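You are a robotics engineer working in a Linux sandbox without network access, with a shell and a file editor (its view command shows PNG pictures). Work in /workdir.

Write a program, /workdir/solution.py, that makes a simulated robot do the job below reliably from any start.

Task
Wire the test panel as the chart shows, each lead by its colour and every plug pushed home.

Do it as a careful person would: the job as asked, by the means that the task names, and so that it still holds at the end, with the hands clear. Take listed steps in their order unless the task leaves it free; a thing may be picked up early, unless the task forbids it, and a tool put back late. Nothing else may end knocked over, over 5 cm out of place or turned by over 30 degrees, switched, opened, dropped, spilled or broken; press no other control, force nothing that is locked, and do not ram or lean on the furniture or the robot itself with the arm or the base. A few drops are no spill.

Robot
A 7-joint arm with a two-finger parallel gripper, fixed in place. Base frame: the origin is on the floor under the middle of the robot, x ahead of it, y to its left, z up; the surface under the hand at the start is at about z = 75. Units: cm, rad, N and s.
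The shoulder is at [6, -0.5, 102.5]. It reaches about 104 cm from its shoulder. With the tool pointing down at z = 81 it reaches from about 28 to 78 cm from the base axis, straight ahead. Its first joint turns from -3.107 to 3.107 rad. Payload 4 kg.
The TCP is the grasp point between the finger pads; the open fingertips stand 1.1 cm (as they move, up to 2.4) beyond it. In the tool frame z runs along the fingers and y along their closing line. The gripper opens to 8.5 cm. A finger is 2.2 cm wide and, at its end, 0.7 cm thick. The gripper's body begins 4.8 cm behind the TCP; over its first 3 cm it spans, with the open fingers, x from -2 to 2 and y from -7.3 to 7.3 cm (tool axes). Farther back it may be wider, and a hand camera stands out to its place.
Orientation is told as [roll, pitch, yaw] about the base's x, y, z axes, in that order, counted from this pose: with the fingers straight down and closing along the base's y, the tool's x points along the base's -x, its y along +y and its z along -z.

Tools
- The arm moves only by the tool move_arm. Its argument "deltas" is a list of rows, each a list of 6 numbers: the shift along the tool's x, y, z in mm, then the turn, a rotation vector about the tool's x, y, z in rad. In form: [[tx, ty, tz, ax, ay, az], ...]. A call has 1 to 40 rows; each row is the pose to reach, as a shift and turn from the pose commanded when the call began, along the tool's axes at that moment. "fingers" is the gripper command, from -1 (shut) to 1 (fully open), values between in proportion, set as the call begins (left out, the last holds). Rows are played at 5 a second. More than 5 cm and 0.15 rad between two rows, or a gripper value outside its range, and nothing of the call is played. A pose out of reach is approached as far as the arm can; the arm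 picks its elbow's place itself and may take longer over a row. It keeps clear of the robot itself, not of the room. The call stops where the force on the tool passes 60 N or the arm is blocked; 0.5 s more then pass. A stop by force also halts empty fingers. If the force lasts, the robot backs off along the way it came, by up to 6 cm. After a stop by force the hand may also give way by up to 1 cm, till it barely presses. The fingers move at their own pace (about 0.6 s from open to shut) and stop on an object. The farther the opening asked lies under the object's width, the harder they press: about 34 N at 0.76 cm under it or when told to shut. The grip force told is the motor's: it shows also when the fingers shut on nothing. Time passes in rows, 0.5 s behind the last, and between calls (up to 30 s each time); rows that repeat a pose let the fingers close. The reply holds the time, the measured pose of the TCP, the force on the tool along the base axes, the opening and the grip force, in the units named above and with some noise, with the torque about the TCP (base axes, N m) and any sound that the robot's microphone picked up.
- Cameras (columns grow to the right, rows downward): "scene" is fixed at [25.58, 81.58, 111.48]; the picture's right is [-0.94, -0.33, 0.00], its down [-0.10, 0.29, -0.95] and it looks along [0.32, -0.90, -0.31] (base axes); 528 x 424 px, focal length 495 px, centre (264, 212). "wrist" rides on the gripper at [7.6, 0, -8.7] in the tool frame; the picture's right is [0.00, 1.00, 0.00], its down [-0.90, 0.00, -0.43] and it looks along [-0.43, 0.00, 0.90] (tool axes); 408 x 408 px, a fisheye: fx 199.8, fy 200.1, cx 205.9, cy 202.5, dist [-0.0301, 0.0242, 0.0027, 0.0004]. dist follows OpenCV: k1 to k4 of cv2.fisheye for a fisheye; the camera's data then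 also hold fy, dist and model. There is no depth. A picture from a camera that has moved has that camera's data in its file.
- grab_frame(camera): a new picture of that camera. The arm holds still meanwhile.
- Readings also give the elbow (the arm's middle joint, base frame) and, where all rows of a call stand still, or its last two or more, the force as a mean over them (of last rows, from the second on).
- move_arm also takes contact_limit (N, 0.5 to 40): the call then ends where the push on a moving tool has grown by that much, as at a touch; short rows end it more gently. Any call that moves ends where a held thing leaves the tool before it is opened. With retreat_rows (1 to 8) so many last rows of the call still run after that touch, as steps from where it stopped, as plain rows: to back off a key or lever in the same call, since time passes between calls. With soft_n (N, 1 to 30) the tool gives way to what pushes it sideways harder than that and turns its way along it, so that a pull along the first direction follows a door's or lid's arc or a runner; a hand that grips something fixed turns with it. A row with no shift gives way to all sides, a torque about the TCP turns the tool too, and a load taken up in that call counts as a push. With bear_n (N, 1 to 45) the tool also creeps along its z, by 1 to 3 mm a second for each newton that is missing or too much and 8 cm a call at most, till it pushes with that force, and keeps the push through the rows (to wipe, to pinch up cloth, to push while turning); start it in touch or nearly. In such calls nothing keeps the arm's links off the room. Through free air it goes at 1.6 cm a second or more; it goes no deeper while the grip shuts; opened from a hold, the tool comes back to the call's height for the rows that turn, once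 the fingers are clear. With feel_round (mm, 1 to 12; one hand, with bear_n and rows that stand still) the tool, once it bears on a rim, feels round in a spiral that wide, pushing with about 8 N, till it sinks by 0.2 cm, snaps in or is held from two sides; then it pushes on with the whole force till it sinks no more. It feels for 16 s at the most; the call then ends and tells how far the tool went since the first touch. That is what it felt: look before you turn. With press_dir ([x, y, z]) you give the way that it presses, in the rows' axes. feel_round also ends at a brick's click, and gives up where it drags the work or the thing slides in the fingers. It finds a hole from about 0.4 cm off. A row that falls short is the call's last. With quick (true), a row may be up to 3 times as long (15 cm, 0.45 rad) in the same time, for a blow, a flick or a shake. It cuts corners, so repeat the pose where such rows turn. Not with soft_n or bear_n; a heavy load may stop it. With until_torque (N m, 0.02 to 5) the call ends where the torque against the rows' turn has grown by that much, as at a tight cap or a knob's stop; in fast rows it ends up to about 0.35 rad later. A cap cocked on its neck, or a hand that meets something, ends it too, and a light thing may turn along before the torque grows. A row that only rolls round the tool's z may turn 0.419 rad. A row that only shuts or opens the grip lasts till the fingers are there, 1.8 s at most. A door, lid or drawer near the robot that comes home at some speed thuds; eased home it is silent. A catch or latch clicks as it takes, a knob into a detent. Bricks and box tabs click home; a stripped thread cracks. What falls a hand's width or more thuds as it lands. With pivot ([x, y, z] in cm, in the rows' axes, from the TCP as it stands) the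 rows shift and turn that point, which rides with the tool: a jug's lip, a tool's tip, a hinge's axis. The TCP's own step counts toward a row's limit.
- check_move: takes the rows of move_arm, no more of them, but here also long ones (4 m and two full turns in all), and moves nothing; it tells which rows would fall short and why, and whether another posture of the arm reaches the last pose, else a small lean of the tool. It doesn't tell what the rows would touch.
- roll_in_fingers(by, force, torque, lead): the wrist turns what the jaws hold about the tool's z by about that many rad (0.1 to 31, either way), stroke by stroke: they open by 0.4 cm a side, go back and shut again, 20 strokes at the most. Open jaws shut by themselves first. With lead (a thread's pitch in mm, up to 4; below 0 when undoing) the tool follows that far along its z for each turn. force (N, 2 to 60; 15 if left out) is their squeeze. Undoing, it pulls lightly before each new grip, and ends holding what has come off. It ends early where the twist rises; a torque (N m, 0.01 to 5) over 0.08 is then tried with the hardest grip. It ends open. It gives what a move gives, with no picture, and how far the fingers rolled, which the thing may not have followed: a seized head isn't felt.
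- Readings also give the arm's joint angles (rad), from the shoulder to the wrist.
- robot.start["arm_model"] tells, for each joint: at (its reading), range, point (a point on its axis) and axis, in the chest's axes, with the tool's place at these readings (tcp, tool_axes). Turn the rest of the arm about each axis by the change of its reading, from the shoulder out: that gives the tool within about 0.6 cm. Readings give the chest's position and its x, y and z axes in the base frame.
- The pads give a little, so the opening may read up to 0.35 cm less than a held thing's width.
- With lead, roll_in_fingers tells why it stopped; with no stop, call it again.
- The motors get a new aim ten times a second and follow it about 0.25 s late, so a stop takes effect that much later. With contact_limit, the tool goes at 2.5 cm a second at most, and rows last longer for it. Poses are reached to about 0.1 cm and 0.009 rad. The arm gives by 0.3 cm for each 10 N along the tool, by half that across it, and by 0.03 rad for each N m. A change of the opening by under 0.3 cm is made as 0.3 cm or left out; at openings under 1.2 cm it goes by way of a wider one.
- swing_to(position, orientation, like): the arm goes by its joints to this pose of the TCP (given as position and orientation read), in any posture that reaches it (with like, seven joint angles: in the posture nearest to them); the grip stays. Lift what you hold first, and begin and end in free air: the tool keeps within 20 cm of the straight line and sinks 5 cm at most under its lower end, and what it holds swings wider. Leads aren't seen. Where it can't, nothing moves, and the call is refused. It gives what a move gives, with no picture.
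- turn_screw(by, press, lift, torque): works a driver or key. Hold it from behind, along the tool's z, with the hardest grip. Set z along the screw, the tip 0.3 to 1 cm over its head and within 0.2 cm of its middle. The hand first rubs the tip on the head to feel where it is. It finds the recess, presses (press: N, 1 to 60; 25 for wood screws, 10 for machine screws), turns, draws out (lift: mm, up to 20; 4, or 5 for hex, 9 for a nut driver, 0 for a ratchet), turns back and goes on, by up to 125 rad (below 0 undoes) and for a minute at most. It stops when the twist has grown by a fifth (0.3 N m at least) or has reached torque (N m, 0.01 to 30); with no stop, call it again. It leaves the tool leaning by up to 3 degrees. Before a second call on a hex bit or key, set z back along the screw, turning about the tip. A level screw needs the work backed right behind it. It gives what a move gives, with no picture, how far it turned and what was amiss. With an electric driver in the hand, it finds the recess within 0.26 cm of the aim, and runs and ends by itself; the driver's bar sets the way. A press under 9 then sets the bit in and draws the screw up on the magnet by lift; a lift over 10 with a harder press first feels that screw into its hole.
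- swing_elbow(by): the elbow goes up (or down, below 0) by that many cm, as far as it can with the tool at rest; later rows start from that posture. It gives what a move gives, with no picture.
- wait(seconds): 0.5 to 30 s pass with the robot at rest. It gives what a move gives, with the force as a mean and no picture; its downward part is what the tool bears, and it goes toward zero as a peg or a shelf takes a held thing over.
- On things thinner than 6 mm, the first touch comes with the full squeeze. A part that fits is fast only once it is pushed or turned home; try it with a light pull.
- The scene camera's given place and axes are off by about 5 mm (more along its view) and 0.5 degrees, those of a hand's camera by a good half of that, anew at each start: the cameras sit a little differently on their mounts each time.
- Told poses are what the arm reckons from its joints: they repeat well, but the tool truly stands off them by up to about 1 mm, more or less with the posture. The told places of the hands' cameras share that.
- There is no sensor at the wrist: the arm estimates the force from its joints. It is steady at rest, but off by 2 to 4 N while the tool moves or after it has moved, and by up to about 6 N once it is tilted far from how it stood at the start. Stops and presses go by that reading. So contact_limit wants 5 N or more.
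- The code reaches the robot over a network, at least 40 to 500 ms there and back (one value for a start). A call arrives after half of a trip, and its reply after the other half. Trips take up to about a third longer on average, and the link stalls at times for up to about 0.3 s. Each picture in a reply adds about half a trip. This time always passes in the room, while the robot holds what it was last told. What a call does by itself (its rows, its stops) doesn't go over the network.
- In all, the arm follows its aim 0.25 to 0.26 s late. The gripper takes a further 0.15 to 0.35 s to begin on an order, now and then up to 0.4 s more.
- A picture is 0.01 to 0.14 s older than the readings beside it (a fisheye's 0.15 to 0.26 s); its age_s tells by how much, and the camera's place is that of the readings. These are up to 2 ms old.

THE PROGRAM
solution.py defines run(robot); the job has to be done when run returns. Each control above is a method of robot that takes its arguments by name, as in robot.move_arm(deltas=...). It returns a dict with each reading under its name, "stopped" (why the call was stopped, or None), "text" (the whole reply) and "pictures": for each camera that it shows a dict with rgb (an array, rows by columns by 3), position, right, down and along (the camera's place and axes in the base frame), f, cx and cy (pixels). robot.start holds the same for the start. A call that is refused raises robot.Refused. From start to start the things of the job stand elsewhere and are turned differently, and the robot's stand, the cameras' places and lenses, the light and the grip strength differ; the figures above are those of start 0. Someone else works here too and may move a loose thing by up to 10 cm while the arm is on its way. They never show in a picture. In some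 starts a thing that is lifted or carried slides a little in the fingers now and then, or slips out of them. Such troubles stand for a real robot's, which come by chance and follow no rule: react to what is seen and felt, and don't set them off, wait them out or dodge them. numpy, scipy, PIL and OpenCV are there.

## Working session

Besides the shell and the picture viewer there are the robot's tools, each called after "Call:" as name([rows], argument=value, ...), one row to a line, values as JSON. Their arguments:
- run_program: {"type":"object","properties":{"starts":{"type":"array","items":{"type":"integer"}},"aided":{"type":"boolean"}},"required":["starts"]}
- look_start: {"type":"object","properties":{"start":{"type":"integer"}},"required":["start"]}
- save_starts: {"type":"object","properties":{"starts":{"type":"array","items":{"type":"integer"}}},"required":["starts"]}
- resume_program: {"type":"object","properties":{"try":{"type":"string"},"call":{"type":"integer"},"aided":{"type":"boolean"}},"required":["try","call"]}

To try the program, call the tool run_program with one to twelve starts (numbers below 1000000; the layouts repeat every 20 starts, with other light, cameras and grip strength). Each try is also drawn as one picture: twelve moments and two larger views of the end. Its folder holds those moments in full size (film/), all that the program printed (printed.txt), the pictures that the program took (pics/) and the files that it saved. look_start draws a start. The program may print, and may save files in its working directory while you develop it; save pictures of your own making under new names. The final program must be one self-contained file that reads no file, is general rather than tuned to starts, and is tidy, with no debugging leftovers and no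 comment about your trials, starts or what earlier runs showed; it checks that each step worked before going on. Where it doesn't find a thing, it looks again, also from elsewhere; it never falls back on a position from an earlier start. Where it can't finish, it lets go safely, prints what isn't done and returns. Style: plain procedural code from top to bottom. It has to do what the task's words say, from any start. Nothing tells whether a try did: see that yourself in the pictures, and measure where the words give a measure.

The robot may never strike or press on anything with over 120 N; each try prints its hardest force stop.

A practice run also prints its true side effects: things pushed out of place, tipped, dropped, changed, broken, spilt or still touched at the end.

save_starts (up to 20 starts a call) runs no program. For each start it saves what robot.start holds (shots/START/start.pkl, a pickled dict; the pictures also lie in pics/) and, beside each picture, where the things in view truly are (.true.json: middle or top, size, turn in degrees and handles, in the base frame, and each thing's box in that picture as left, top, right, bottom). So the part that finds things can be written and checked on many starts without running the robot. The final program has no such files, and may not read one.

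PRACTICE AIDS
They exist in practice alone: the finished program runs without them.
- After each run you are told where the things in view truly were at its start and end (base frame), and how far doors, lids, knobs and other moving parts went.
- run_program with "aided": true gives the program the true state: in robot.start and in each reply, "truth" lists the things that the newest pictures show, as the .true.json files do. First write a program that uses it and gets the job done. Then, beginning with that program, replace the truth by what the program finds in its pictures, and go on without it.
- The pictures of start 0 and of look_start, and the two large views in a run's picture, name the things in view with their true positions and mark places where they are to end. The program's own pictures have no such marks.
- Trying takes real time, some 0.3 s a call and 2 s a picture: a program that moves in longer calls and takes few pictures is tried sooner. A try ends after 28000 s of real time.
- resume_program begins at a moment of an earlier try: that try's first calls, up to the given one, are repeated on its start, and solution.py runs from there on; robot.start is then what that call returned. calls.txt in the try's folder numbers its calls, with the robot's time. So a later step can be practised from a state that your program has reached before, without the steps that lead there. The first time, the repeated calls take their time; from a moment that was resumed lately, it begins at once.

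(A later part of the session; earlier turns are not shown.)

View /workdir/pics/a.png

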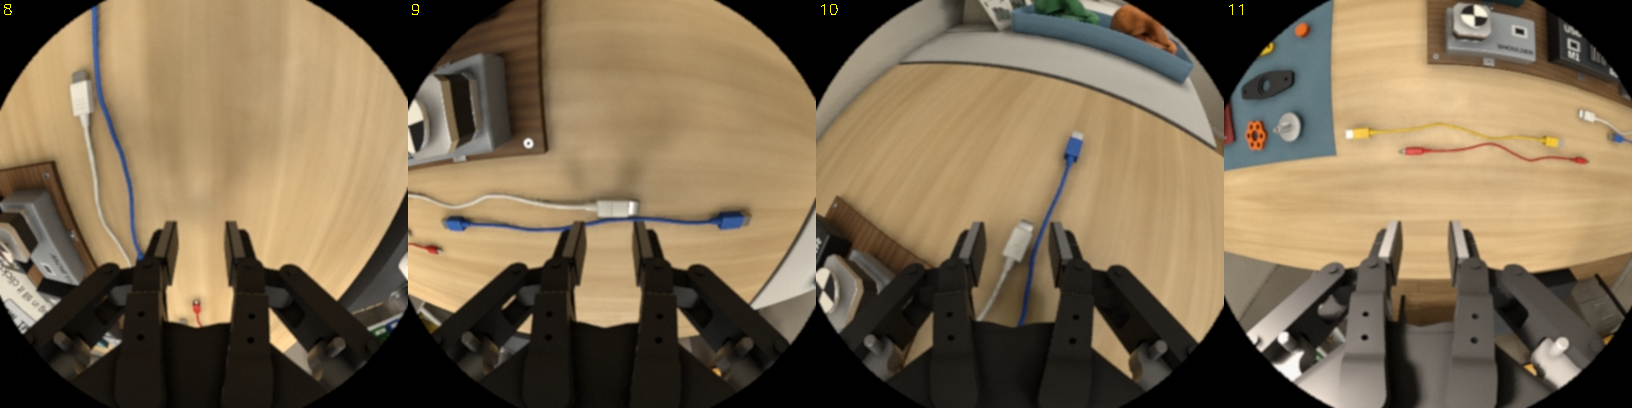

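```bash
cd /workdir && ls . parts dev && wc -l parts/*.py && cat parts/p1_geom.py
```

```text
.:
dev
parts
parts_v20
pics
runs
shots
solution.py
start0

dev:
ba0.pkl
ba0.py
base.py
dbg.py
ed.py
geo.py
lg.sh
lib.py
loose.py
main1.py
main2.py
main3.py
main4.py
main5.py
main5x.py
main6.py
main7.py
main8.py
mk.py
pan.py
pre.py
resume.py
show.py
sm.py
t1.py
t10.py
t11.py
t12.py
t2.py
t3.py
t4.py
t5.py
t6.py
t7.py
t8.py
t9.py
tags.py

parts:
p1_geom.py
p2_panel.py
p3_plugs.py
p4_plan.py
p5_motion.py
p6_job.py
  133 parts/p1_geom.py
  106 parts/p2_panel.py
  220 parts/p3_plugs.py
  144 parts/p4_plan.py
  131 parts/p5_motion.py
  351 parts/p6_job.py
 1085 total
"""Wires the drive test panel with its four leads.

Lengths are in cm. A pose is a point and a 3 x 3 matrix whose columns are its axes.
Panel axes: u from its front edge to its back, v to the left along it, w up. Their origin
lies on the controller's top, amid its four sockets.
Plug axes: x the way it points, y across its broad side, z across its flat side. Their
origin is the middle of the grip's front face, which ends up on the socket.
"""
from itertools import product

import cv2
import numpy as np
from scipy import ndimage
from scipy.optimize import least_squares
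from scipy.spatial.transform import Rotation

UP = np.array([0.0, 0.0, 1.0])
TOOL_DOWN = np.diag([-1.0, 1.0, -1.0])
NOMINAL_TABLE = 75.0
CAMERA = np.array([7.6, 0.0, -8.7])  # the hand camera, in tool axes
WRIST = 31.0  # from the TCP back to the wrist
FINGER_ROW = 226  # below this row the hand's picture shows the gripper

# The chart's four links, each with the socket first that leaves room for the loose end on
# its left. The back row comes first, because the hand reaches it across the front row.
LINKS = [("USB", "COMPUTER"), ("POWER", "12 V POWER"), ("M1", "SHOULDER"), ("ELBOW", "M2")]

# The panel. Blocks are (u from, u to, v from, v to, w of the top).
PANEL_HEIGHT = 4.42
BLOCKS = {
    "board": (-7.4, 11.6, -25.0, 25.0, -3.65),
    "controller": (-4.7, 5.05, -6.85, 6.85, 0.0),
    "fins": (-3.3, 3.1, -1.6, 1.6, 0.7),
    "shoulder": (-5.95, 0.2, 10.5, 22.3, -0.8),
    "elbow": (-5.95, 0.2, -22.3, -10.5, -0.8),
    "shoulder motor": (-4.9, -0.5, 17.2, 21.6, 3.3),
    "elbow motor": (-4.9, -0.5, -21.6, -17.2, 3.3),
    "computer": (3.6, 9.65, 11.4, 21.4, -0.6),
    "supply": (3.75, 9.65, -21.7, -11.0, 0.15),
}
SOCKETS = {
    "M1": (-2.0, 4.5, 0.0), "M2": (-2.0, -4.5, 0.0),
    "USB": (2.0, 4.5, 0.0), "POWER": (2.0, -4.5, 0.0),
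    "SHOULDER": (-2.0, 12.85, -0.8), "ELBOW": (-2.0, -12.85, -0.8),
    "COMPUTER": (7.45, 13.9, -0.6), "12 V POWER": (7.45, -13.3, 0.15),
}
HOLES = {"M1": (0.95, 1.35), "M2": (0.95, 1.35), "SHOULDER": (0.95, 1.35), "ELBOW": (0.95, 1.35),
         "USB": (0.6, 1.35), "COMPUTER": (0.6, 1.35), "POWER": (0.7,), "12 V POWER": (0.7,)}

# The plugs: the grip's length, half width, half thickness and edge radius; the metal tip's
# length, half width and half thickness. A tapering sleeve joins the grip to the cable.
DRIVE_PLUG = {"grip": (2.6, 0.75, 0.6, 0.12), "tip": (1.2, 0.6, 0.4), "round": False}
PLUGS = {"blue": DRIVE_PLUG, "yellow": DRIVE_PLUG,
         "white": {"grip": (2.5, 0.8, 0.45, 0.12), "tip": (0.9, 0.6, 0.23), "round": False},
         "red": {"grip": (2.6, 0.55, 0.55, 0.28), "tip": (0.9, 0.28, 0.28), "round": True}}
SLEEVE = 1.1
WOOD = np.array([1.0, 0.885, 0.71])  # the table's hue where the white lead looks white


# ---------------------------------------------------------------- geometry and cameras

def turn(vector):
    return cv2.Rodrigues(np.asarray(vector, float))[0]


def turn_between(a, b):
    """Rotation vector, in base axes, that takes the axes a to the axes b."""
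    return Rotation.from_matrix(b @ a.T).as_rotvec()


def unit(v):
    return v / np.linalg.norm(v)


def wrap(angle):
    return (angle + np.pi) % (2 * np.pi) - np.pi


def make_view(picture, mount=np.zeros(6)):
    """A picture with its camera, the camera's pose corrected by `mount` (shift, turn)."""
    left, _, right = np.linalg.svd(np.array([picture["right"], picture["down"], picture["along"]], float).T)
    axes = left @ right
    return {"rgb": np.asarray(picture["rgb"], np.float32), "raw": picture,
            "at": np.array(picture["position"], float) + axes @ mount[:3], "axes": axes @ turn(mount[3:]),
            "f": np.array([picture["f"], picture.get("fy", picture["f"])]),
            "centre": np.array([picture["cx"], picture["cy"]]) - 0.5, "dist": picture.get("dist"),
            "fisheye": picture.get("model") == "fisheye"}


def project(view, points):
    """Pixel places of points; what lies behind a plain lens lands far outside the picture."""
    q = (np.asarray(points, float) - view["at"]) @ view["axes"]
    if not view["fisheye"]:
        return view["centre"] + view["f"] * q[..., :2] / np.maximum(q[..., 2:], 1e-3)
    radius = np.hypot(q[..., 0], q[..., 1]) + 1e-9
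    angle = np.arctan2(radius, q[..., 2])
    k, a2 = view["dist"], np.minimum(angle, 1.5) ** 2
    bent = angle * (1 + a2 * (k[0] + a2 * (k[1] + a2 * (k[2] + a2 * k[3]))))
    return view["centre"] + view["f"] * q[..., :2] * (bent / radius)[..., None]


def sample(image, pixels):
    pixels = np.clip(pixels, -1e4, 1e4).astype(np.float32)
    return cv2.remap(image, pixels[..., 0], pixels[..., 1], cv2.INTER_LINEAR)


def plane_grid(origin, axes, u_range, v_range, per_cm):
    """Points of a plane; rows run along the first axis, columns along the second."""
    u = np.arange(round(u_range[0] * per_cm), round(u_range[1] * per_cm) + 1) / per_cm
    v = np.arange(round(v_range[0] * per_cm), round(v_range[1] * per_cm) + 1) / per_cm
    return origin + u[:, None, None] * axes[:, 0] + v[None, :, None] * axes[:, 1]


def on_panel(panel, point):
    return panel["at"] + np.asarray(point, float) @ panel["axes"].T


def in_panel(panel, point):
    return (np.asarray(point, float) - panel["at"]) @ panel["axes"]


def ramp(x, low, high):
    return np.clip((x - low) / (high - low), 0, 1)


def to_plane(view, pixel, height):
    """The point at that height which the fisheye shows at that pixel."""
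    flat = (np.asarray(pixel, float) - view["centre"]) / view["f"]
    angle = bent = np.linalg.norm(flat) + 1e-9
    for _ in range(8):
        angle = bent / np.polyval([*view["dist"][::-1], 1], angle ** 2)
    ray = view["axes"] @ [*(flat * np.sin(angle) / bent), np.cos(angle)]
    return view["at"] + ray * (height - view["at"][2]) / ray[2]
```

```bash
cd /workdir && cat parts/p4_plan.py parts/p5_motion.py
```

```text
# ---------------------------------------------------------------- planning a grip

def gripper_points(width):
    """Points on the outside of the hand at that opening, in tool axes."""
    half, tip = width / 2, 2.4 - 0.018 * width ** 2
    rings = [(tip - back, 1.1, y) for back, outer in ((0, 0.7), (0.6, 1.0), (1.2, 1.35), (2.5, 1.35), (4.0, 1.35))
             for y in (half, half + outer / 2, half + outer)]
    links = np.array([(tip - 4.4, 1.4, half + 3.1), (-4.5, 2.0, 5.0 + half / 2), (-6.5, 2.0, 6.7 + half / 7), (-8, 2.0, 6.0)])
    rings += [*links, *(links[1:] + links[:-1]) / 2, *(links * [1, 1, 0.6])]
    points = [(x, side * y, z) for z, wide, y in rings for x in (-wide, -wide / 2, 0, wide) for side in (-1, 1)]
    points += [(radius * np.cos(a), radius * np.sin(a), z) for a in np.arange(12) * np.pi / 6
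               for z, radius in ((-8, 3.8), (-12, 4.0), (-16, 4.7), (-23, 4.7), (-31, 5.0))]
    for xs, ys, zs in (((-5.5,), (-2, 2), (-12, -8)), ((6.5, 10), (-1.5, 1.5), (-11.7, -8.3)),
                       ((8.2,), (-4.6, 0, 4.6), (-16.5, -14))):
        points += [(x, y, z) for x in xs for y in ys for z in zs]
    return np.array(points)


def room_round(job, points, arches=False):
    """The least distance of points from the table, and from the things on the panel and behind it."""
    local = in_panel(job["panel"], points)
    height = local[:, 2] + PANEL_HEIGHT
    boxes = list(BLOCKS.values())
    for u, v, w in map(SOCKETS.get, job["seated"]):
        boxes += [(u - 0.6, u + 0.6, v - 0.8, v + 0.8, w + 2.6), (u - 0.4, u + 0.4, v - 0.4, v + 0.4, w + 4.2)]
    boxes += [(-6, 11, -17, 17, 12)] if arches and job["seated"] else []
    u0, u1, v0, v1, top = np.array(boxes).T[..., None]
    u, v, w = local.T
    return height.min(), min(np.max([u0 - u, u - u1, v0 - v, v - v1, w - top], 0).min(),
                             (0.8 * (13 - u) + 0.58 * height).min())


def stretch(job, tool):
    """The distance from the shoulder to the wrist at that pose of the tool."""
    return np.linalg.norm(tool[0] - WRIST * tool[1][:, 2] - job["shoulder"])


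def clutter_map(job, views, colour, centre):
    """Heights of the other loose leads above the table round `centre`, five cells to the cm."""
    heights = np.zeros((121, 121), np.float32)
    loose = [other for other, link in job["leads"].items() if other != colour and not set(link) <= job["seated"]]
    for view, other in product(views, loose):
        for level, top, size in ((0.2, 0.4, 1), (0.8, 1.25, 4)):
            grid = plane_grid(np.array([*centre[:2], job["table"] + level]), np.eye(3), (-12, 12), (-12, 12), 5)
            pixels = project(view, grid)
            covered = (sample(colour_map(view, other, job["gains"]), pixels) > 0.45) & (pixels[..., 1] < FINGER_ROW)
            covered &= in_panel(job["panel"], grid)[..., 0] < BLOCKS["board"][0]
            heights = np.maximum(heights, top * ndimage.binary_opening(covered, np.ones((size, size))))
    return centre, ndimage.grey_dilation(heights, 2)


def tool_for(hold, point, axes):
    """The tool's pose that puts a held plug at this pose; `hold` is the plug's pose in tool axes."""
    tool = axes @ hold[1].T
    return point - tool @ hold[0], tool


def hold_for(slant, depth, back=0.3):
    """A plug's pose between the fingers. They come from its top and behind, `slant` off its top's normal,
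    reach `depth` below its axis and end `back` behind the grip's front face."""
    c, s = np.cos(slant), np.sin(slant)
    axes = np.array([[c, 0, s], [0, -1, 0], [s, 0, -c]])
    return np.array([-1.1, 0, 2.35]) + axes @ [back + 2.2 * c, 0, depth], axes


def plan_grip(job, colour, pose, clutter, slants, edgewise=False):
    """The best ways to take a plug at one of these slants, by its narrow sides or, `edgewise`, by any two.

    The fingers may come a little askew, as they straighten the plug when they shut.
    """
    _, wide, thick, _ = PLUGS[colour]["grip"]
    centre, heights = clutter
    ways, plans = [], []
    for quarter, roll, yaw, slant, sink, play in product(
            range(0, 4, 1 if edgewise or PLUGS[colour]["round"] else 2), (0, -0.12, 0.12, -0.25, 0.25),
            (0, -0.2, 0.2, -0.4, 0.4), slants, (0.6, 0.25, -0.08, -0.4), (0.65, 0.4)):
        plug = nudged(nudged(pose, np.array([0, 0, 0, quarter * np.pi / 2 + roll, 0, 0])), np.array([0, 0, 0, 0, 0, yaw]))
        cost = 10 * abs(roll) + 5 * abs(yaw) + 0.07 * (slants[0] - slant) + 1.5 * (0.65 - play)
        cost += np.interp(sink, [-0.4, -0.08, 0.6], [2.0, 0.4, 0]) + (1 - plug[1][2, 2])
        if plug[1][2, 2] > 0.45:
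            ways.append((cost, plug, quarter % 2, slant, sink, play + 1.5 * abs(yaw), 0.3 + 0.5 * abs(yaw)))
    for cost, plug, odd, slant, sink, play, back in sorted(ways, key=lambda way: way[0]):
        if len(plans) >= 10 and cost > plans[9]["cost"]:
            break
        across, down = (thick, wide) if odd else (wide, thick)
        hold = hold_for(np.radians(slant), down + sink, back)
        tool, away = tool_for(hold, *plug), plug[1][:, 2]
        points = place_points(tool, gripper_points(2 * (across + play)))
        if stretch(job, tool) > 72.3 or points[:, 2].min() < job["table"] + 0.03:
            continue
        points = np.concatenate([points + lift * away for lift in (0, 1.5, 3)])
        floor, room = room_round(job, points)
        if room < 0.35:
            continue
        cells = np.clip(np.round((points[:, :2] - centre[:2]) * 5).astype(int) + 60, 0, 120)
        cost += 12 * max(0, (heights[cells[:, 0], cells[:, 1]] - points[:, 2] + job["table"]).max())
        cost += 2 * max(0, 1 - room) + 2 * max(0, 0.5 - floor) * (sink > 0) + 0.4 * max(0, stretch(job, tool) - 70)
        plans.append({"cost": cost, "tool": tool, "away": away, "opening": 2 * (across + play), "width": 2 * across,
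                      "hold": (hold[0], hold[1] @ turn([odd * np.pi / 2, 0, 0])), "plug": plug[0]})
        plans.sort(key=lambda plan: plan["cost"])
    return plans[:10]


def plan_rest(job, colour, hold, anchor):
    """The tool's pose that lays the held plug flat on a free spot, and the way that the plug then points.

    `anchor` is the socket that holds the lead's other plug, if any.
    """
    if anchor:
        spots = [(SOCKETS[anchor][0] + u, SOCKETS[anchor][1] + v, heading)
                 for u, v, heading in ((-20, 1, 3.0), (-19, 2.5, 2.85), (-21.5, 2, 2.95), (-18.5, 1, 3.0))]
    else:
        spots = [(u, v * side, side * np.pi / 2) for u in (-16, -20, -24, -28) for v in (6, 14, 22) for side in (1, -1)]
    options = []
    for u, v, heading in spots:
        point = on_panel(job["panel"], [u, v, 0.8 - PANEL_HEIGHT])
        level = job["panel"]["axes"] @ turn(heading * UP)
        crowd = clutter_map(job, job["overview"], colour, point - 1.5 * level[:, 0])[1][42:79, 42:79].mean()
        for face, roll, pitch in product((0, np.pi), (0, -0.55, 0.55), (0.1, 0.45)):
            at, axes = tool_for(hold, point, level @ turn([0, pitch, 0]) @ turn([face + roll, 0, 0]))
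            points = place_points((at, axes), gripper_points(3.0))
            lift = max(0.9 * pitch, job["table"] + 0.3 - points[:, 2].min())
            tool = (at + lift * UP, axes)
            if axes[2, 2] < -0.4 and room_round(job, points + lift * UP)[1] > 0.6 and 38 < stretch(job, tool) < 71:
                cost = 30 * crowd + lift + abs(roll) + pitch + 0.3 * np.linalg.norm(turn_between(job["tool"][1], axes))
                options.append((cost + 0.4 * job["rng"].random(), tool, level[:, 0]))
    return min(options, key=lambda option: option[0])[1:] if options else (None, None)


def view_pose(job, target, offset, heading):
    """A safe pose of the tool that shows `target` from `offset` beside it, turned near `heading`."""
    best = (np.inf, None)
    for height, swing, lean in product((14, 17, 20, 24), np.arange(-4, 4) * np.pi / 4, (0, -0.3, 0.3)):
        camera = target + offset * height / 14 + height * UP
        ahead = (target - camera) @ [np.cos(heading + swing), np.sin(heading + swing), 0]
        axes = tool_axes(heading + swing, np.arctan2(ahead, height) + 0.17 + lean)
        tool = (camera - axes @ CAMERA, axes)
        cost = 0.4 * height + abs(swing) + 2 * abs(lean) + 3 * (1 + axes[2, 2])
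        if cost < best[0] and 29 < stretch(job, tool) < 68 and abs(winding(job, *tool, 0.0)) < 2.3:
            if min(room_round(job, place_points(tool, gripper_points(3.0)), True)) > 3:
                best = (cost, tool)
    return best[1]


# ---------------------------------------------------------------- moving the arm

def shoulder_place(start):
    return np.array(start["arm_model"]["point"][1]) @ np.array(start["chest axes"], float) + start["chest position"]


def tool_axes(heading, lean=0.0):
    """Fingers down with the camera on the side `heading`, then leaned so that they point that way."""
    return turn((heading + np.pi) * UP) @ turn([0, lean, 0]) @ TOOL_DOWN


def heading_of(axes):
    return np.arctan2(axes[1, 1], axes[0, 1]) + np.pi / 2


def panel_pose(job, point, swing=0.0, lean=0.0):
    """A pose of the tool given in panel axes."""
    axes = job["panel"]["axes"]
    return on_panel(job["panel"], point), tool_axes(np.arctan2(axes[1, 0], axes[0, 0]) + swing, lean)


def winding(job, point, axes, near):
    """How far the hand is turned from the middle of the wrist's range, counted nearest to `near`."""
    wrist = point - WRIST * axes[:, 2] - job["shoulder"]
    return near + wrap(heading_of(axes) - np.arctan2(wrist[1], wrist[0]) - near)


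def note(job, reply):
    """Keeps a reply, the tool's pose in it and the sounds that plugs made."""
    job["reply"] = reply
    job["tool"] = np.array(reply["position"], float), Rotation.from_euler("xyz", reply["orientation"]).as_matrix() @ TOOL_DOWN
    job["winding"] = winding(job, *job["tool"], reply["joint angles"][6] + 0.7 * reply["joint angles"][4])
    job["heard"] |= {word for word in ("snap", "pop") if word in str(reply.get("heard"))}
    return reply


def path_through(job, stops, side=1, step=4.5, swivel=0.14):
    """Poses from the tool's through `stops`, turning the way that the wrist allows.

    Near the end of the wrist's range `side` (1 or -1) tells which end to use.
    """
    poses, wound = [job["tool"]], job["winding"]
    for point, axes in stops:
        start, goal = poses[-1], winding(job, point, axes, wound)
        if abs(goal - wound) > 0.7:
            goal = winding(job, point, axes, 0.85 * side)
        yaw = goal - wound + wrap(heading_of(axes) - heading_of(start[1]) - goal + wound)
        tilt, wound = turn_between(start[1], turn(-yaw * UP) @ axes), goal
        count = int(max(np.linalg.norm(point - start[0]) / step, np.linalg.norm(yaw * UP + tilt) / swivel)) + 1
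        poses += [(start[0] + s * (point - start[0]), turn(s * yaw * UP) @ turn(s * tilt) @ start[1])
                  for s in np.arange(1, count + 1) / count]
    return poses[1:]


def rows_for(start, poses):
    """Rows of move_arm; their turns run on smoothly past half a turn."""
    rows, last = [], np.zeros(3)
    for point, axes in poses:
        vector = turn_between(start[1], axes) @ start[1]
        other = vector * (1 - 2 * np.pi / max(np.linalg.norm(vector), 1e-9))
        last = other if np.linalg.norm(last) > 2 and other @ last > 0 else vector
        rows.append([float(x) for x in (*(10 * (point - start[0]) @ start[1]), *last)])
    return rows


def arrived(job, pose, distance=0.6, angle=0.05):
    point, axes = job["tool"]
    return np.linalg.norm(point - pose[0]) < distance and np.linalg.norm(turn_between(axes, pose[1])) < angle


def travel(job, stops, side=1, rest=0, step=4.5, **options):
    """Moves through the poses `stops` and stays `rest` rows at the last. Tells whether it got there."""
    poses = path_through(job, stops, side, step) + stops[-1:] * rest
    while True:
        count = 1
        while count < min(40, len(poses)) and np.linalg.norm(turn_between(job["tool"][1], poses[count][1])) < 2.8:
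            count += 1
        reply = note(job, job["robot"].move_arm(deltas=rows_for(job["tool"], poses[:count]), **options))
        if reply["stopped"] or count == len(poses) or not arrived(job, poses[count - 1], 2.0, 0.13):
            return arrived(job, stops[-1])
        poses = poses[count - 1:]


def in_reach(job, stops):
    reply = job["robot"].check_move(deltas=rows_for(job["tool"], path_through(job, stops, 1, 9, 0.3)[:40]))
    if "would fall short" in reply:
        say("  reach", reply["text"][18:90])
    return "would fall short" not in reply


def raised(job, pose, height):
    return np.array([*pose[0][:2], max(pose[0][2], job["table"] + height)]), pose[1]


def hop_to(job, goal, height):
    """Stops on the way to a pose, at least that high above the table. The hand swings round upright."""
    def upright(point, axes):
        spots = [point, np.array([*(point - WRIST * axes[:, 2])[:2], point[2]])]
        nearer = min(spots, key=lambda spot: np.linalg.norm(spot - job["shoulder"]))
        return [(nearer, tool_axes(heading_of(axes)))] if axes[2, 2] > -0.85 else []

    start, end = raised(job, job["tool"], height), raised(job, goal, height)
    return [start, *upright(*start), *upright(*end), end, goal]


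def unwind(job):
    """Where the wrist has rolled over, swings the empty hand to a posture with all joints mid-range."""
    if abs(job["reply"]["joint angles"][4]) < 1.3:
        return
    travel(job, [raised(job, job["tool"], 28)])
    point, axes = panel_pose(job, [-25, 0, 24])
    bearing = np.arctan2(*(point - job["shoulder"])[1::-1])
    note(job, job["robot"].swing_to(position=point.tolist(),
                                    orientation=Rotation.from_matrix(axes @ TOOL_DOWN).as_euler("xyz").tolist(),
                                    like=[bearing + 0.3, 0.3, 0.35, 1.7, 0, 1.2, winding(job, point, axes, 0.0)]))
    say("  unwound", np.round(job["reply"]["joint angles"], 1))


def opening(width):
    """The gripper command for an opening in cm."""
    return float(np.clip(width / 4.25 - 1, -1, 1))


def set_fingers(job, width):
    return note(job, job["robot"].move_arm(deltas=[[0] * 6] * 5, fingers=opening(width)))["width"]


def look(job):
    return make_view(job["robot"].grab_frame(camera="wrist")["pictures"]["wrist"], job["mount"])
```

```bash
cd /workdir && cat parts/p6_job.py
```

```text
# ---------------------------------------------------------------- looking

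def measure_panel(job, scene):
    """Finds the panel, then fits its pose and the hand camera's mount to pictures from all round."""
    job["panel"], score = rough_panel(make_view(scene))
    if score < 0.15:
        return None
    side = np.sign(job["winding"])
    travel(job, [panel_pose(job, [-6, 0, 21], np.pi, -0.3)], side, rest=2)
    views = [look(job)]
    job["panel"], match = lock_on_panel(views[0], job["panel"])
    if match < 0.6:
        return None
    for point, swing, lean in [([0, 0, 9], np.pi, -0.6), ([0, -8 * side, 11], side * np.pi / 2, 0), ([-8, 0, 10], 0, 0),
                               ([-3, 0, 7], 0, 0.55), ([0, 8 * side, 11], -side * np.pi / 2, 0)]:
        travel(job, [panel_pose(job, point, swing, lean)], side, rest=2)
        views.append(look(job))
    job["panel"], job["mount"], count, error = adjust([view["raw"] for view in views], job["panel"])
    job["table"] = job["panel"]["at"][2] - PANEL_HEIGHT
    job["gains"] = colour_gains(views, job["panel"])
    say("panel", job["panel"]["at"], score, match, count, error, job["gains"])
    return views[4] if count >= 16 and error < 0.5 else None


def read_chart(job, view):
    """The sockets for each colour. White and red fit one link each; the chart's bars tell the other two."""
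    foot = on_panel(job["panel"], [13, 0, -PANEL_HEIGHT])
    sheet = job["panel"]["axes"] @ turn([0, -0.94, 0])
    left, right = (project(view, plane_grid(foot, sheet, (3, 16), span, 3)) for span in ((2, 18), (-18, -2)))
    bars = colour_map(view, "blue", job["gains"]) - colour_map(view, "yellow", job["gains"])
    balance = sample(bars, left).sum() - sample(bars, right).sum()
    say("chart", float(balance))
    return dict(zip(("white", "red", "blue", "yellow") if balance > 0 else ("white", "red", "yellow", "blue"), LINKS))


def survey(job, colour, anchor, attempt):
    """Looks down on the table, from other places at each attempt. Lists the lead's loose plugs: (pose, picture)."""
    u, v = [(-25, 0), (-22, 7), (-27, -7)][attempt % 3]
    found, job["overview"] = [], []
    for side in [SOCKETS[anchor][1] + 6] if anchor else [18, -18]:
        travel(job, hop_to(job, panel_pose(job, [u, v + side, 16]), 18), rest=2, fingers=opening(3.0))
        view = look(job)
        job["overview"].append(view)
        for score, pose in spot_plugs(view, colour, job["gains"], job["panel"]):
            if anchor and (pose[0] - on_panel(job["panel"], SOCKETS[anchor])) @ pose[1][:, 0] < 0:
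                pose = nudged(pose, np.array([0, 0, 0, 0, 0, np.pi]))
            if not anchor or np.linalg.norm(pose[0] - on_panel(job["panel"], SOCKETS[anchor])) < 27:
                found.append((score - 0.004 * np.linalg.norm(pose[0] - view["at"]), pose, view))
    plugs = []
    for score, pose, view in sorted(found, key=lambda item: -item[0]):
        if score > 0.22 and all(np.linalg.norm(pose[0] - other[0]) > 5 for other, _ in plugs):
            plugs.append((pose, view))
            say("  spotted", colour, round(score, 2), in_panel(job["panel"], pose[0]))
    return plugs[:2 + attempt // 2]


def locate(job, colour, pose, first_view):
    """Looks closely from two sides at a spotted plug. Returns its pose and the pictures, or None."""
    middle, across = place_points(pose, [-1.3, 0, 0]), pose[1][:, 1]
    heading = np.arctan2(pose[1][1, 0], pose[1][0, 0])
    goals = [view_pose(job, middle, offset, heading) for offset in (9 * across, -9 * across)]
    views = []
    for goal in sorted(filter(None, goals), key=lambda goal: np.linalg.norm(goal[0] - job["tool"][0])):
        travel(job, hop_to(job, goal, 16 if job["seated"] else 8), rest=2)
        views.append(look(job))
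    views += [first_view] * (len(views) < 2)
    ray = (first_view["at"] - middle) / (first_view["at"] - middle)[2]
    slack = [1, 1, 1, 0.01, 0.5, 0.5]
    guesses = [nudged((pose[0] + ray * height, pose[1]), np.array([0, 0, 0, 0, pitch, 0]))
               for height, pitch in ((0, 0), (0.7, 0.3), (1.4, 0.6), (2.2, 0.9))]
    pose, _ = max((fit_outline(views, colour, job["gains"], guess, slack, (4.0,)) for guess in guesses), key=lambda fit: fit[1])
    fits = []
    for roll in (0, 0.8) if PLUGS[colour]["round"] else (0, 0.8, 1.57, -0.8):
        rolled, match = fit_outline(views, colour, job["gains"], (pose[0], pose[1] @ turn([roll, 0, 0])), slack, (3.0, 2.0))
        fits.append((*fit_faces(views, colour, rolled, [0.5, 0.5, 0.5, 0.7, 0.3, 0.3]), match))
    pose, cost, _ = min(fits, key=lambda fit: fit[1])
    report(job, colour, pose, "faces", [(round(c, 1), roll_of(p), round(m, 2)) for p, c, m in fits])
    if max(fit[2] for fit in fits) < 0.72 or not np.isfinite(cost):
        return None
    thick = PLUGS[colour]["grip"][2]
    if abs(pose[1][2, 0]) < 0.09 and place_points(pose, [-1.3, 0, 0])[2] - job["table"] < thick + 0.15:
        if abs(pose[1][2, 1]) < 0.25 or PLUGS[colour]["round"]:
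            pose = (np.array([*pose[0][:2], job["table"] + thick]), turn(np.arctan2(pose[1][1, 0], pose[1][0, 0]) * UP))
    return pose, views


def plugs_in_place(job):
    """The sockets in which pictures from two sides show a plug of the right colour."""
    shares = dict.fromkeys(SOCKETS, 0.0)
    for v in (9, -9):
        travel(job, hop_to(job, panel_pose(job, [-17, v, 12], 0, 0.5), 18), rest=2, fingers=opening(3.0))
        view = look(job)
        for colour, link in job["leads"].items():
            for socket in link:
                face = on_panel(job["panel"], SOCKETS[socket]) + plane_grid(
                    0, job["panel"]["axes"][:, [2, 1]], (0.8, 2.4), (-0.4, 0.4), 5)
                shares[socket] = max(shares[socket], sample(colour_map(view, colour, job["gains"]), project(view, face)).mean())
    say("shares", {k: round(float(x), 2) for k, x in shares.items()})
    return {socket for socket, share in shares.items() if share > 0.25}


# ---------------------------------------------------------------- taking and laying down

def still_there(job, colour, pose):
    """Whether a last look from close by shows the plug where it was."""
    view = look(job)
    seen, match = fit_outline([view], colour, job["gains"], pose, [1, 1, 1, 0.01, 0.05, 0.1], (3.0, 2.0))
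    aside = np.cross(place_points(seen, [-1.3, 0, 0]) - place_points(pose, [-1.3, 0, 0]), unit(pose[0] - view["at"]))
    say("  confirm", round(match, 2), np.linalg.norm(aside), (seen[0] - pose[0]) @ pose[1])
    return match > 0.6 and np.linalg.norm(aside) < 0.4


def take(job, colour, pose, plans):
    """Grips a plug by the first of the plans that is in reach. Returns its pose in tool axes, or None."""
    for plan in plans:
        (point, axes), away = plan["tool"], plan["away"]
        way = hop_to(job, (point + 3 * away, axes), 14 if job["seated"] else 10)
        if in_reach(job, way + [(point, axes)]):
            break
    else:
        return None
    say("  plan", plan["cost"], "open", plan["opening"], "slant %.0f" % np.degrees(np.arccos(plan["hold"][1][0, 0])), "up", away[2], "stretch", stretch(job, plan["tool"]))
    if not travel(job, way, rest=3, fingers=opening(plan["opening"])) or not still_there(job, colour, pose):
        return None
    travel(job, [(point + away, axes)], step=1.0)
    travel(job, [(point, axes)], rest=2, step=0.25, contact_limit=8)
    job["width"] = set_fingers(job, 0)
    hold = ((plan["plug"] - job["tool"][0]) @ job["tool"][1] * [1, 0, 1], plan["hold"][1])
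    say("  gripped", job["width"], "short", (job["tool"][0] - point) @ pose[1])
    if abs(job["width"] - plan["width"] + 0.03) > 0.18 or (job["tool"][0] - point) @ away > 0.35:
        set_fingers(job, plan["opening"])
        travel(job, [(point + 5 * away, axes)])
        return None
    travel(job, [(point + 2 * away + 3 * UP, axes)], step=1.5)
    check_hold(job, colour, hold)
    return hold


def holding(job):
    return abs(job["reply"]["width"] - job["width"]) < 0.2


def let_go(job):
    """Opens the fingers a little and draws them back along the tool."""
    set_fingers(job, job["width"] + 1.2)
    point, axes = job["tool"]
    travel(job, [(point - 7 * axes[:, 2], axes), (point - 12 * axes[:, 2] + 4 * UP, axes)], step=2.5)


def lay_down(job, colour, hold, anchor):
    """Lays the held plug on a free spot, with its lead drawn out straight behind it."""
    point, axes = job["tool"]
    tool, forward = plan_rest(job, colour, hold, anchor) if job["reply"]["width"] > 0.15 else (None, None)
    say("  lay down", tool and in_panel(job["panel"], tool[0]), job["reply"]["width"])
    lift = [(point + 4 * UP, axes)]
    ahead = job["panel"]["axes"][:, 0] * min(0, -14 - in_panel(job["panel"], point)[0])
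    if not tool:
        travel(job, lift)
    elif anchor:
        travel(job, lift + [(point + 4 * UP + ahead / 2, axes), (tool[0] + 5 * UP, tool[1])], step=3)
    else:
        travel(job, lift + [(point + 6 * UP + 1.5 * ahead, axes)], step=3)
        travel(job, hop_to(job, (tool[0] - 22 * forward + 25 * UP, tool[1]), 28), rest=6, step=3)
    if tool:
        travel(job, [(tool[0] + 2.5 * UP, tool[1])], step=2)
        travel(job, [tool], step=0.5, contact_limit=8)
    let_go(job)
    peek(job, "laid down")


def fetch(job, colour, socket, anchor, attempt):
    """Takes a loose plug so that it can go into the socket. Returns its pose in tool axes.

    Returns None where that fails; a plug that lies badly is then laid down better.
    """
    slants = (50, 46, 42, 38) if SOCKETS[socket][0] > 0 else (50, 46, 42, 38, 34)
    options, awkward = [], None
    for rank, (pose, view) in enumerate(survey(job, colour, anchor, attempt)):
        plans = [] if anchor else plan_grip(job, colour, pose, clutter_map(job, [view], colour, pose[0]), slants)
        options.append((0.1 * rank + (plans[0]["cost"] if plans else 20), pose, view))
    for _, pose, view in sorted(options, key=lambda option: option[0]):
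        found = locate(job, colour, pose, view)
        if found:
            pose, clutter = found[0], clutter_map(job, found[1], colour, found[0][0])
            plans = plan_grip(job, colour, pose, clutter, slants)
            say("  plans", [round(float(plan["cost"]), 1) for plan in plans[:3]])
            if plans and plans[0]["cost"] < 5 + 1.5 * min(attempt, 2) and job["misses"] < 2:
                job["misses"] += 1
                return take(job, colour, pose, plans)
            awkward = awkward or (pose, clutter)
            if anchor:
                break
    job["misses"] = 0
    hold = awkward and take(job, colour, awkward[0], plan_grip(job, colour, *awkward, (25, 12, 0), True))
    if hold:
        lay_down(job, colour, hold, anchor)
    return None


# ---------------------------------------------------------------- plugging in

def plug_pose(job, hold, point, swing=180, pitch=88, tip=0):
    """The tool's pose for a held plug at a point in panel axes. In degrees, the plug is turned by `swing`
    from pointing along u, pitched down, and has its cable tipped to the left."""
    swing, pitch, tip = np.radians([swing, pitch, tip])
    axes = turn([-tip, 0, 0]) @ turn(swing * UP) @ turn([0, pitch, 0])
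    return tool_for(hold, on_panel(job["panel"], point), job["panel"]["axes"] @ axes)


def trail(job, hold, socket):
    """Lifts the whole lead and draws it to the socket. Its far plug ends on the table in front,
    and the cable passes on the socket's left."""
    u, v, w = SOCKETS[socket]
    point, axes = job["tool"]
    start = in_panel(job["panel"], point)
    if start[0] > BLOCKS["board"][0] and abs(start[1]) < 20:
        lift = [plug_pose(job, hold, [-8, start[1] + 2, 13], 180, 70), plug_pose(job, hold, [-20, v + 8, 22], 180, 50)]
    else:
        lift = [(point + 8 * UP, tool_axes(heading_of(axes))), plug_pose(job, hold, [-20, v + 12, 21], 90, 50)]
    travel(job, lift + [plug_pose(job, hold, [-28, v + 9, 22], 170, 20)], rest=8, step=3)
    peek(job, "hang")
    ways = [([-24, v + 8, 16], 170, 25), ([-17, v + 4, 8], 170, 40), ([u - 6, v + 2.5, w + 4], 175, 75, 10),
            ([u - 0.5, v + 1.5, w + 3], 180, 85, 18), ([u, v, w + 2.2], 180, 88, 12)]
    if job["variant"]:
        ways[2:] = [([u - 6, v + 3, w + 4], 180, 75), ([u - 0.5, v + 3, w + 2.8], 185, 85), ([u, v + 0.5, w + 2.2], 183, 88)]
    return holding(job) and travel(job, [plug_pose(job, hold, *way) for way in ways], step=1.5)


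def carry(job, hold, socket):
    """Brings the second plug from the table to above its socket."""
    u, v, w = SOCKETS[socket]
    between = (v + in_panel(job["panel"], job["tool"][0])[1]) / 2
    ways = [([-11, between, 6], 170, 55), ([-7, v, 7], 180, 85), ([u, v, 5], 180, 88), ([u, v, w + 2.4], 180, 88)]
    return holding(job) and travel(job, [plug_pose(job, hold, *way) for way in ways], step=2.0)


def push_line(job):
    """The way to aim a push: the slanted arm yields to the back, so it leans to the front."""
    return job["panel"]["axes"] @ unit(np.array([-0.25, 0, -1]))


def press(job, force):
    """Takes the side load off a plug in its socket and pushes it down until the force has grown that much."""
    point, axes = job["tool"]
    point = point + np.clip(np.array(job["reply"]["contact_force"]) * [0.04, 0.04, 0], -0.5, 0.5)
    travel(job, [(point, axes), (point + 3.0 * push_line(job), axes)], step=0.25, contact_limit=force)


def push_home(job, colour, hold, socket):
    """Sets the plug on the socket, feels for the hole and pushes it in. Tells whether it clicked."""
    place, tip = np.array(SOCKETS[socket]), PLUGS[colour]["tip"][0]

    def offset():
        return in_panel(job["panel"], place_points(job["tool"], hold[0])) - place

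    job["heard"].discard("snap")
    for spiral in (4, 7):
        for height in (0.6, 0.4):
            travel(job, [plug_pose(job, hold, place + [0.1, 0, tip + height])], rest=2, step=0.7)
        if not holding(job) or np.linalg.norm(offset()[:2]) > 0.6:
            return False
        check_hold(job, colour, hold)
        t0, o0 = job["reply"]["time"], offset()
        note(job, job["robot"].move_arm(deltas=[[0] * 6] * 3, bear_n=14, feel_round=spiral,
                                        press_dir=(-UP @ job["tool"][1]).tolist(),
                                        pivot=place_points(hold, [tip, 0, 0]).tolist()))
        say("  push", socket, spiral, offset(), np.round(np.array(job["reply"]["contact_force"]) @ job["panel"]["axes"]), job["heard"], job["reply"]["time"] - t0, o0[:2], re.sub(r"[^\d.-]+", " ", str(job["reply"]["stopped"])[17:]))
        for force in (20, 28):
            if "snap" not in job["heard"] and offset()[2] < tip - 0.1 and np.linalg.norm(offset()[:2]) < 0.8:
                press(job, force)
                say("  press", offset(), np.round(np.array(job["reply"]["contact_force"]) @ job["panel"]["axes"]), job["heard"])
        if "snap" in job["heard"]:
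            press(job, 12)
            return True
    return False


def regrip(job, colour, socket):
    """Grips the plug that sits in the socket. Returns its pose in tool axes, or None."""
    _, wide, thick, _ = PLUGS[colour]["grip"]
    hold = hold_for(np.radians(50), thick + 0.1)
    point, axes = plug_pose(job, hold, SOCKETS[socket], 180, 90)
    if not travel(job, hop_to(job, (point - 12 * axes[:, 2] + 2 * UP, axes), 18), fingers=opening(2 * wide + 1.2)):
        return None
    travel(job, [(point - 4 * axes[:, 2], axes)], rest=2, step=2)
    travel(job, [(point, axes)], rest=2, step=0.5, contact_limit=10)
    job["width"] = set_fingers(job, 0)
    say("  regrip", socket, job["width"], job["tool"][0] - point)
    if abs(job["width"] - 2 * wide + 0.03) < 0.18 and arrived(job, (point, axes), 0.4):
        return hold
    let_go(job)
    return None


def pull_out(job, colour, socket):
    """Unplugs a lead to lay it anew. Returns the plug's pose in tool axes, or None."""
    hold = regrip(job, colour, socket)
    if hold:
        point, axes = job["tool"]
        travel(job, [(point - 1.5 * push_line(job), axes), (point + 3.5 * UP, axes)], step=0.5)
        job["heard"].discard("pop")
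        job["seated"].discard(socket)
    return hold


def wire_lead(job, colour):
    """Plugs in both ends of a lead, laying it anew where the second end is not to be had."""
    first, second = job["leads"][colour]
    job["misses"] = failures = 0
    job["colour"] = colour
    for attempt in range(12):
        inside = [socket for socket in (first, second) if socket in job["seated"]]
        if len(inside) == 2:
            return
        say("=====", colour, attempt, inside)
        unwind(job)
        anchor = first if inside == [first] and failures < 4 else None
        socket = second if anchor else first
        if inside and not anchor:
            hold, failures = pull_out(job, colour, inside[0]), 0
        else:
            hold = fetch(job, colour, socket, anchor, failures)
        failures += 1
        if not hold:
            continue
        if (carry if anchor else trail)(job, hold, socket) and push_home(job, colour, hold, socket):
            job["seated"].add(socket)
            job["misses"] = failures = 0
            let_go(job)
            peek(job, socket + " in")
        else:
            lay_down(job, colour, hold, anchor)


def wire_panel(job):
    robot = job["robot"]
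    view = measure_panel(job, robot.start["pictures"]["scene"])
    for _ in range(2):
        view = view or measure_panel(job, robot.grab_frame(camera="scene")["pictures"]["scene"])
    if not view:
        return
    job["leads"] = read_chart(job, view)
    for _ in range(1):
        for colour in job["leads"]:
            wire_lead(job, colour)
        unwind(job)
        job["seated"] &= plugs_in_place(job)
        if len(job["seated"]) == len(SOCKETS):
            return
```

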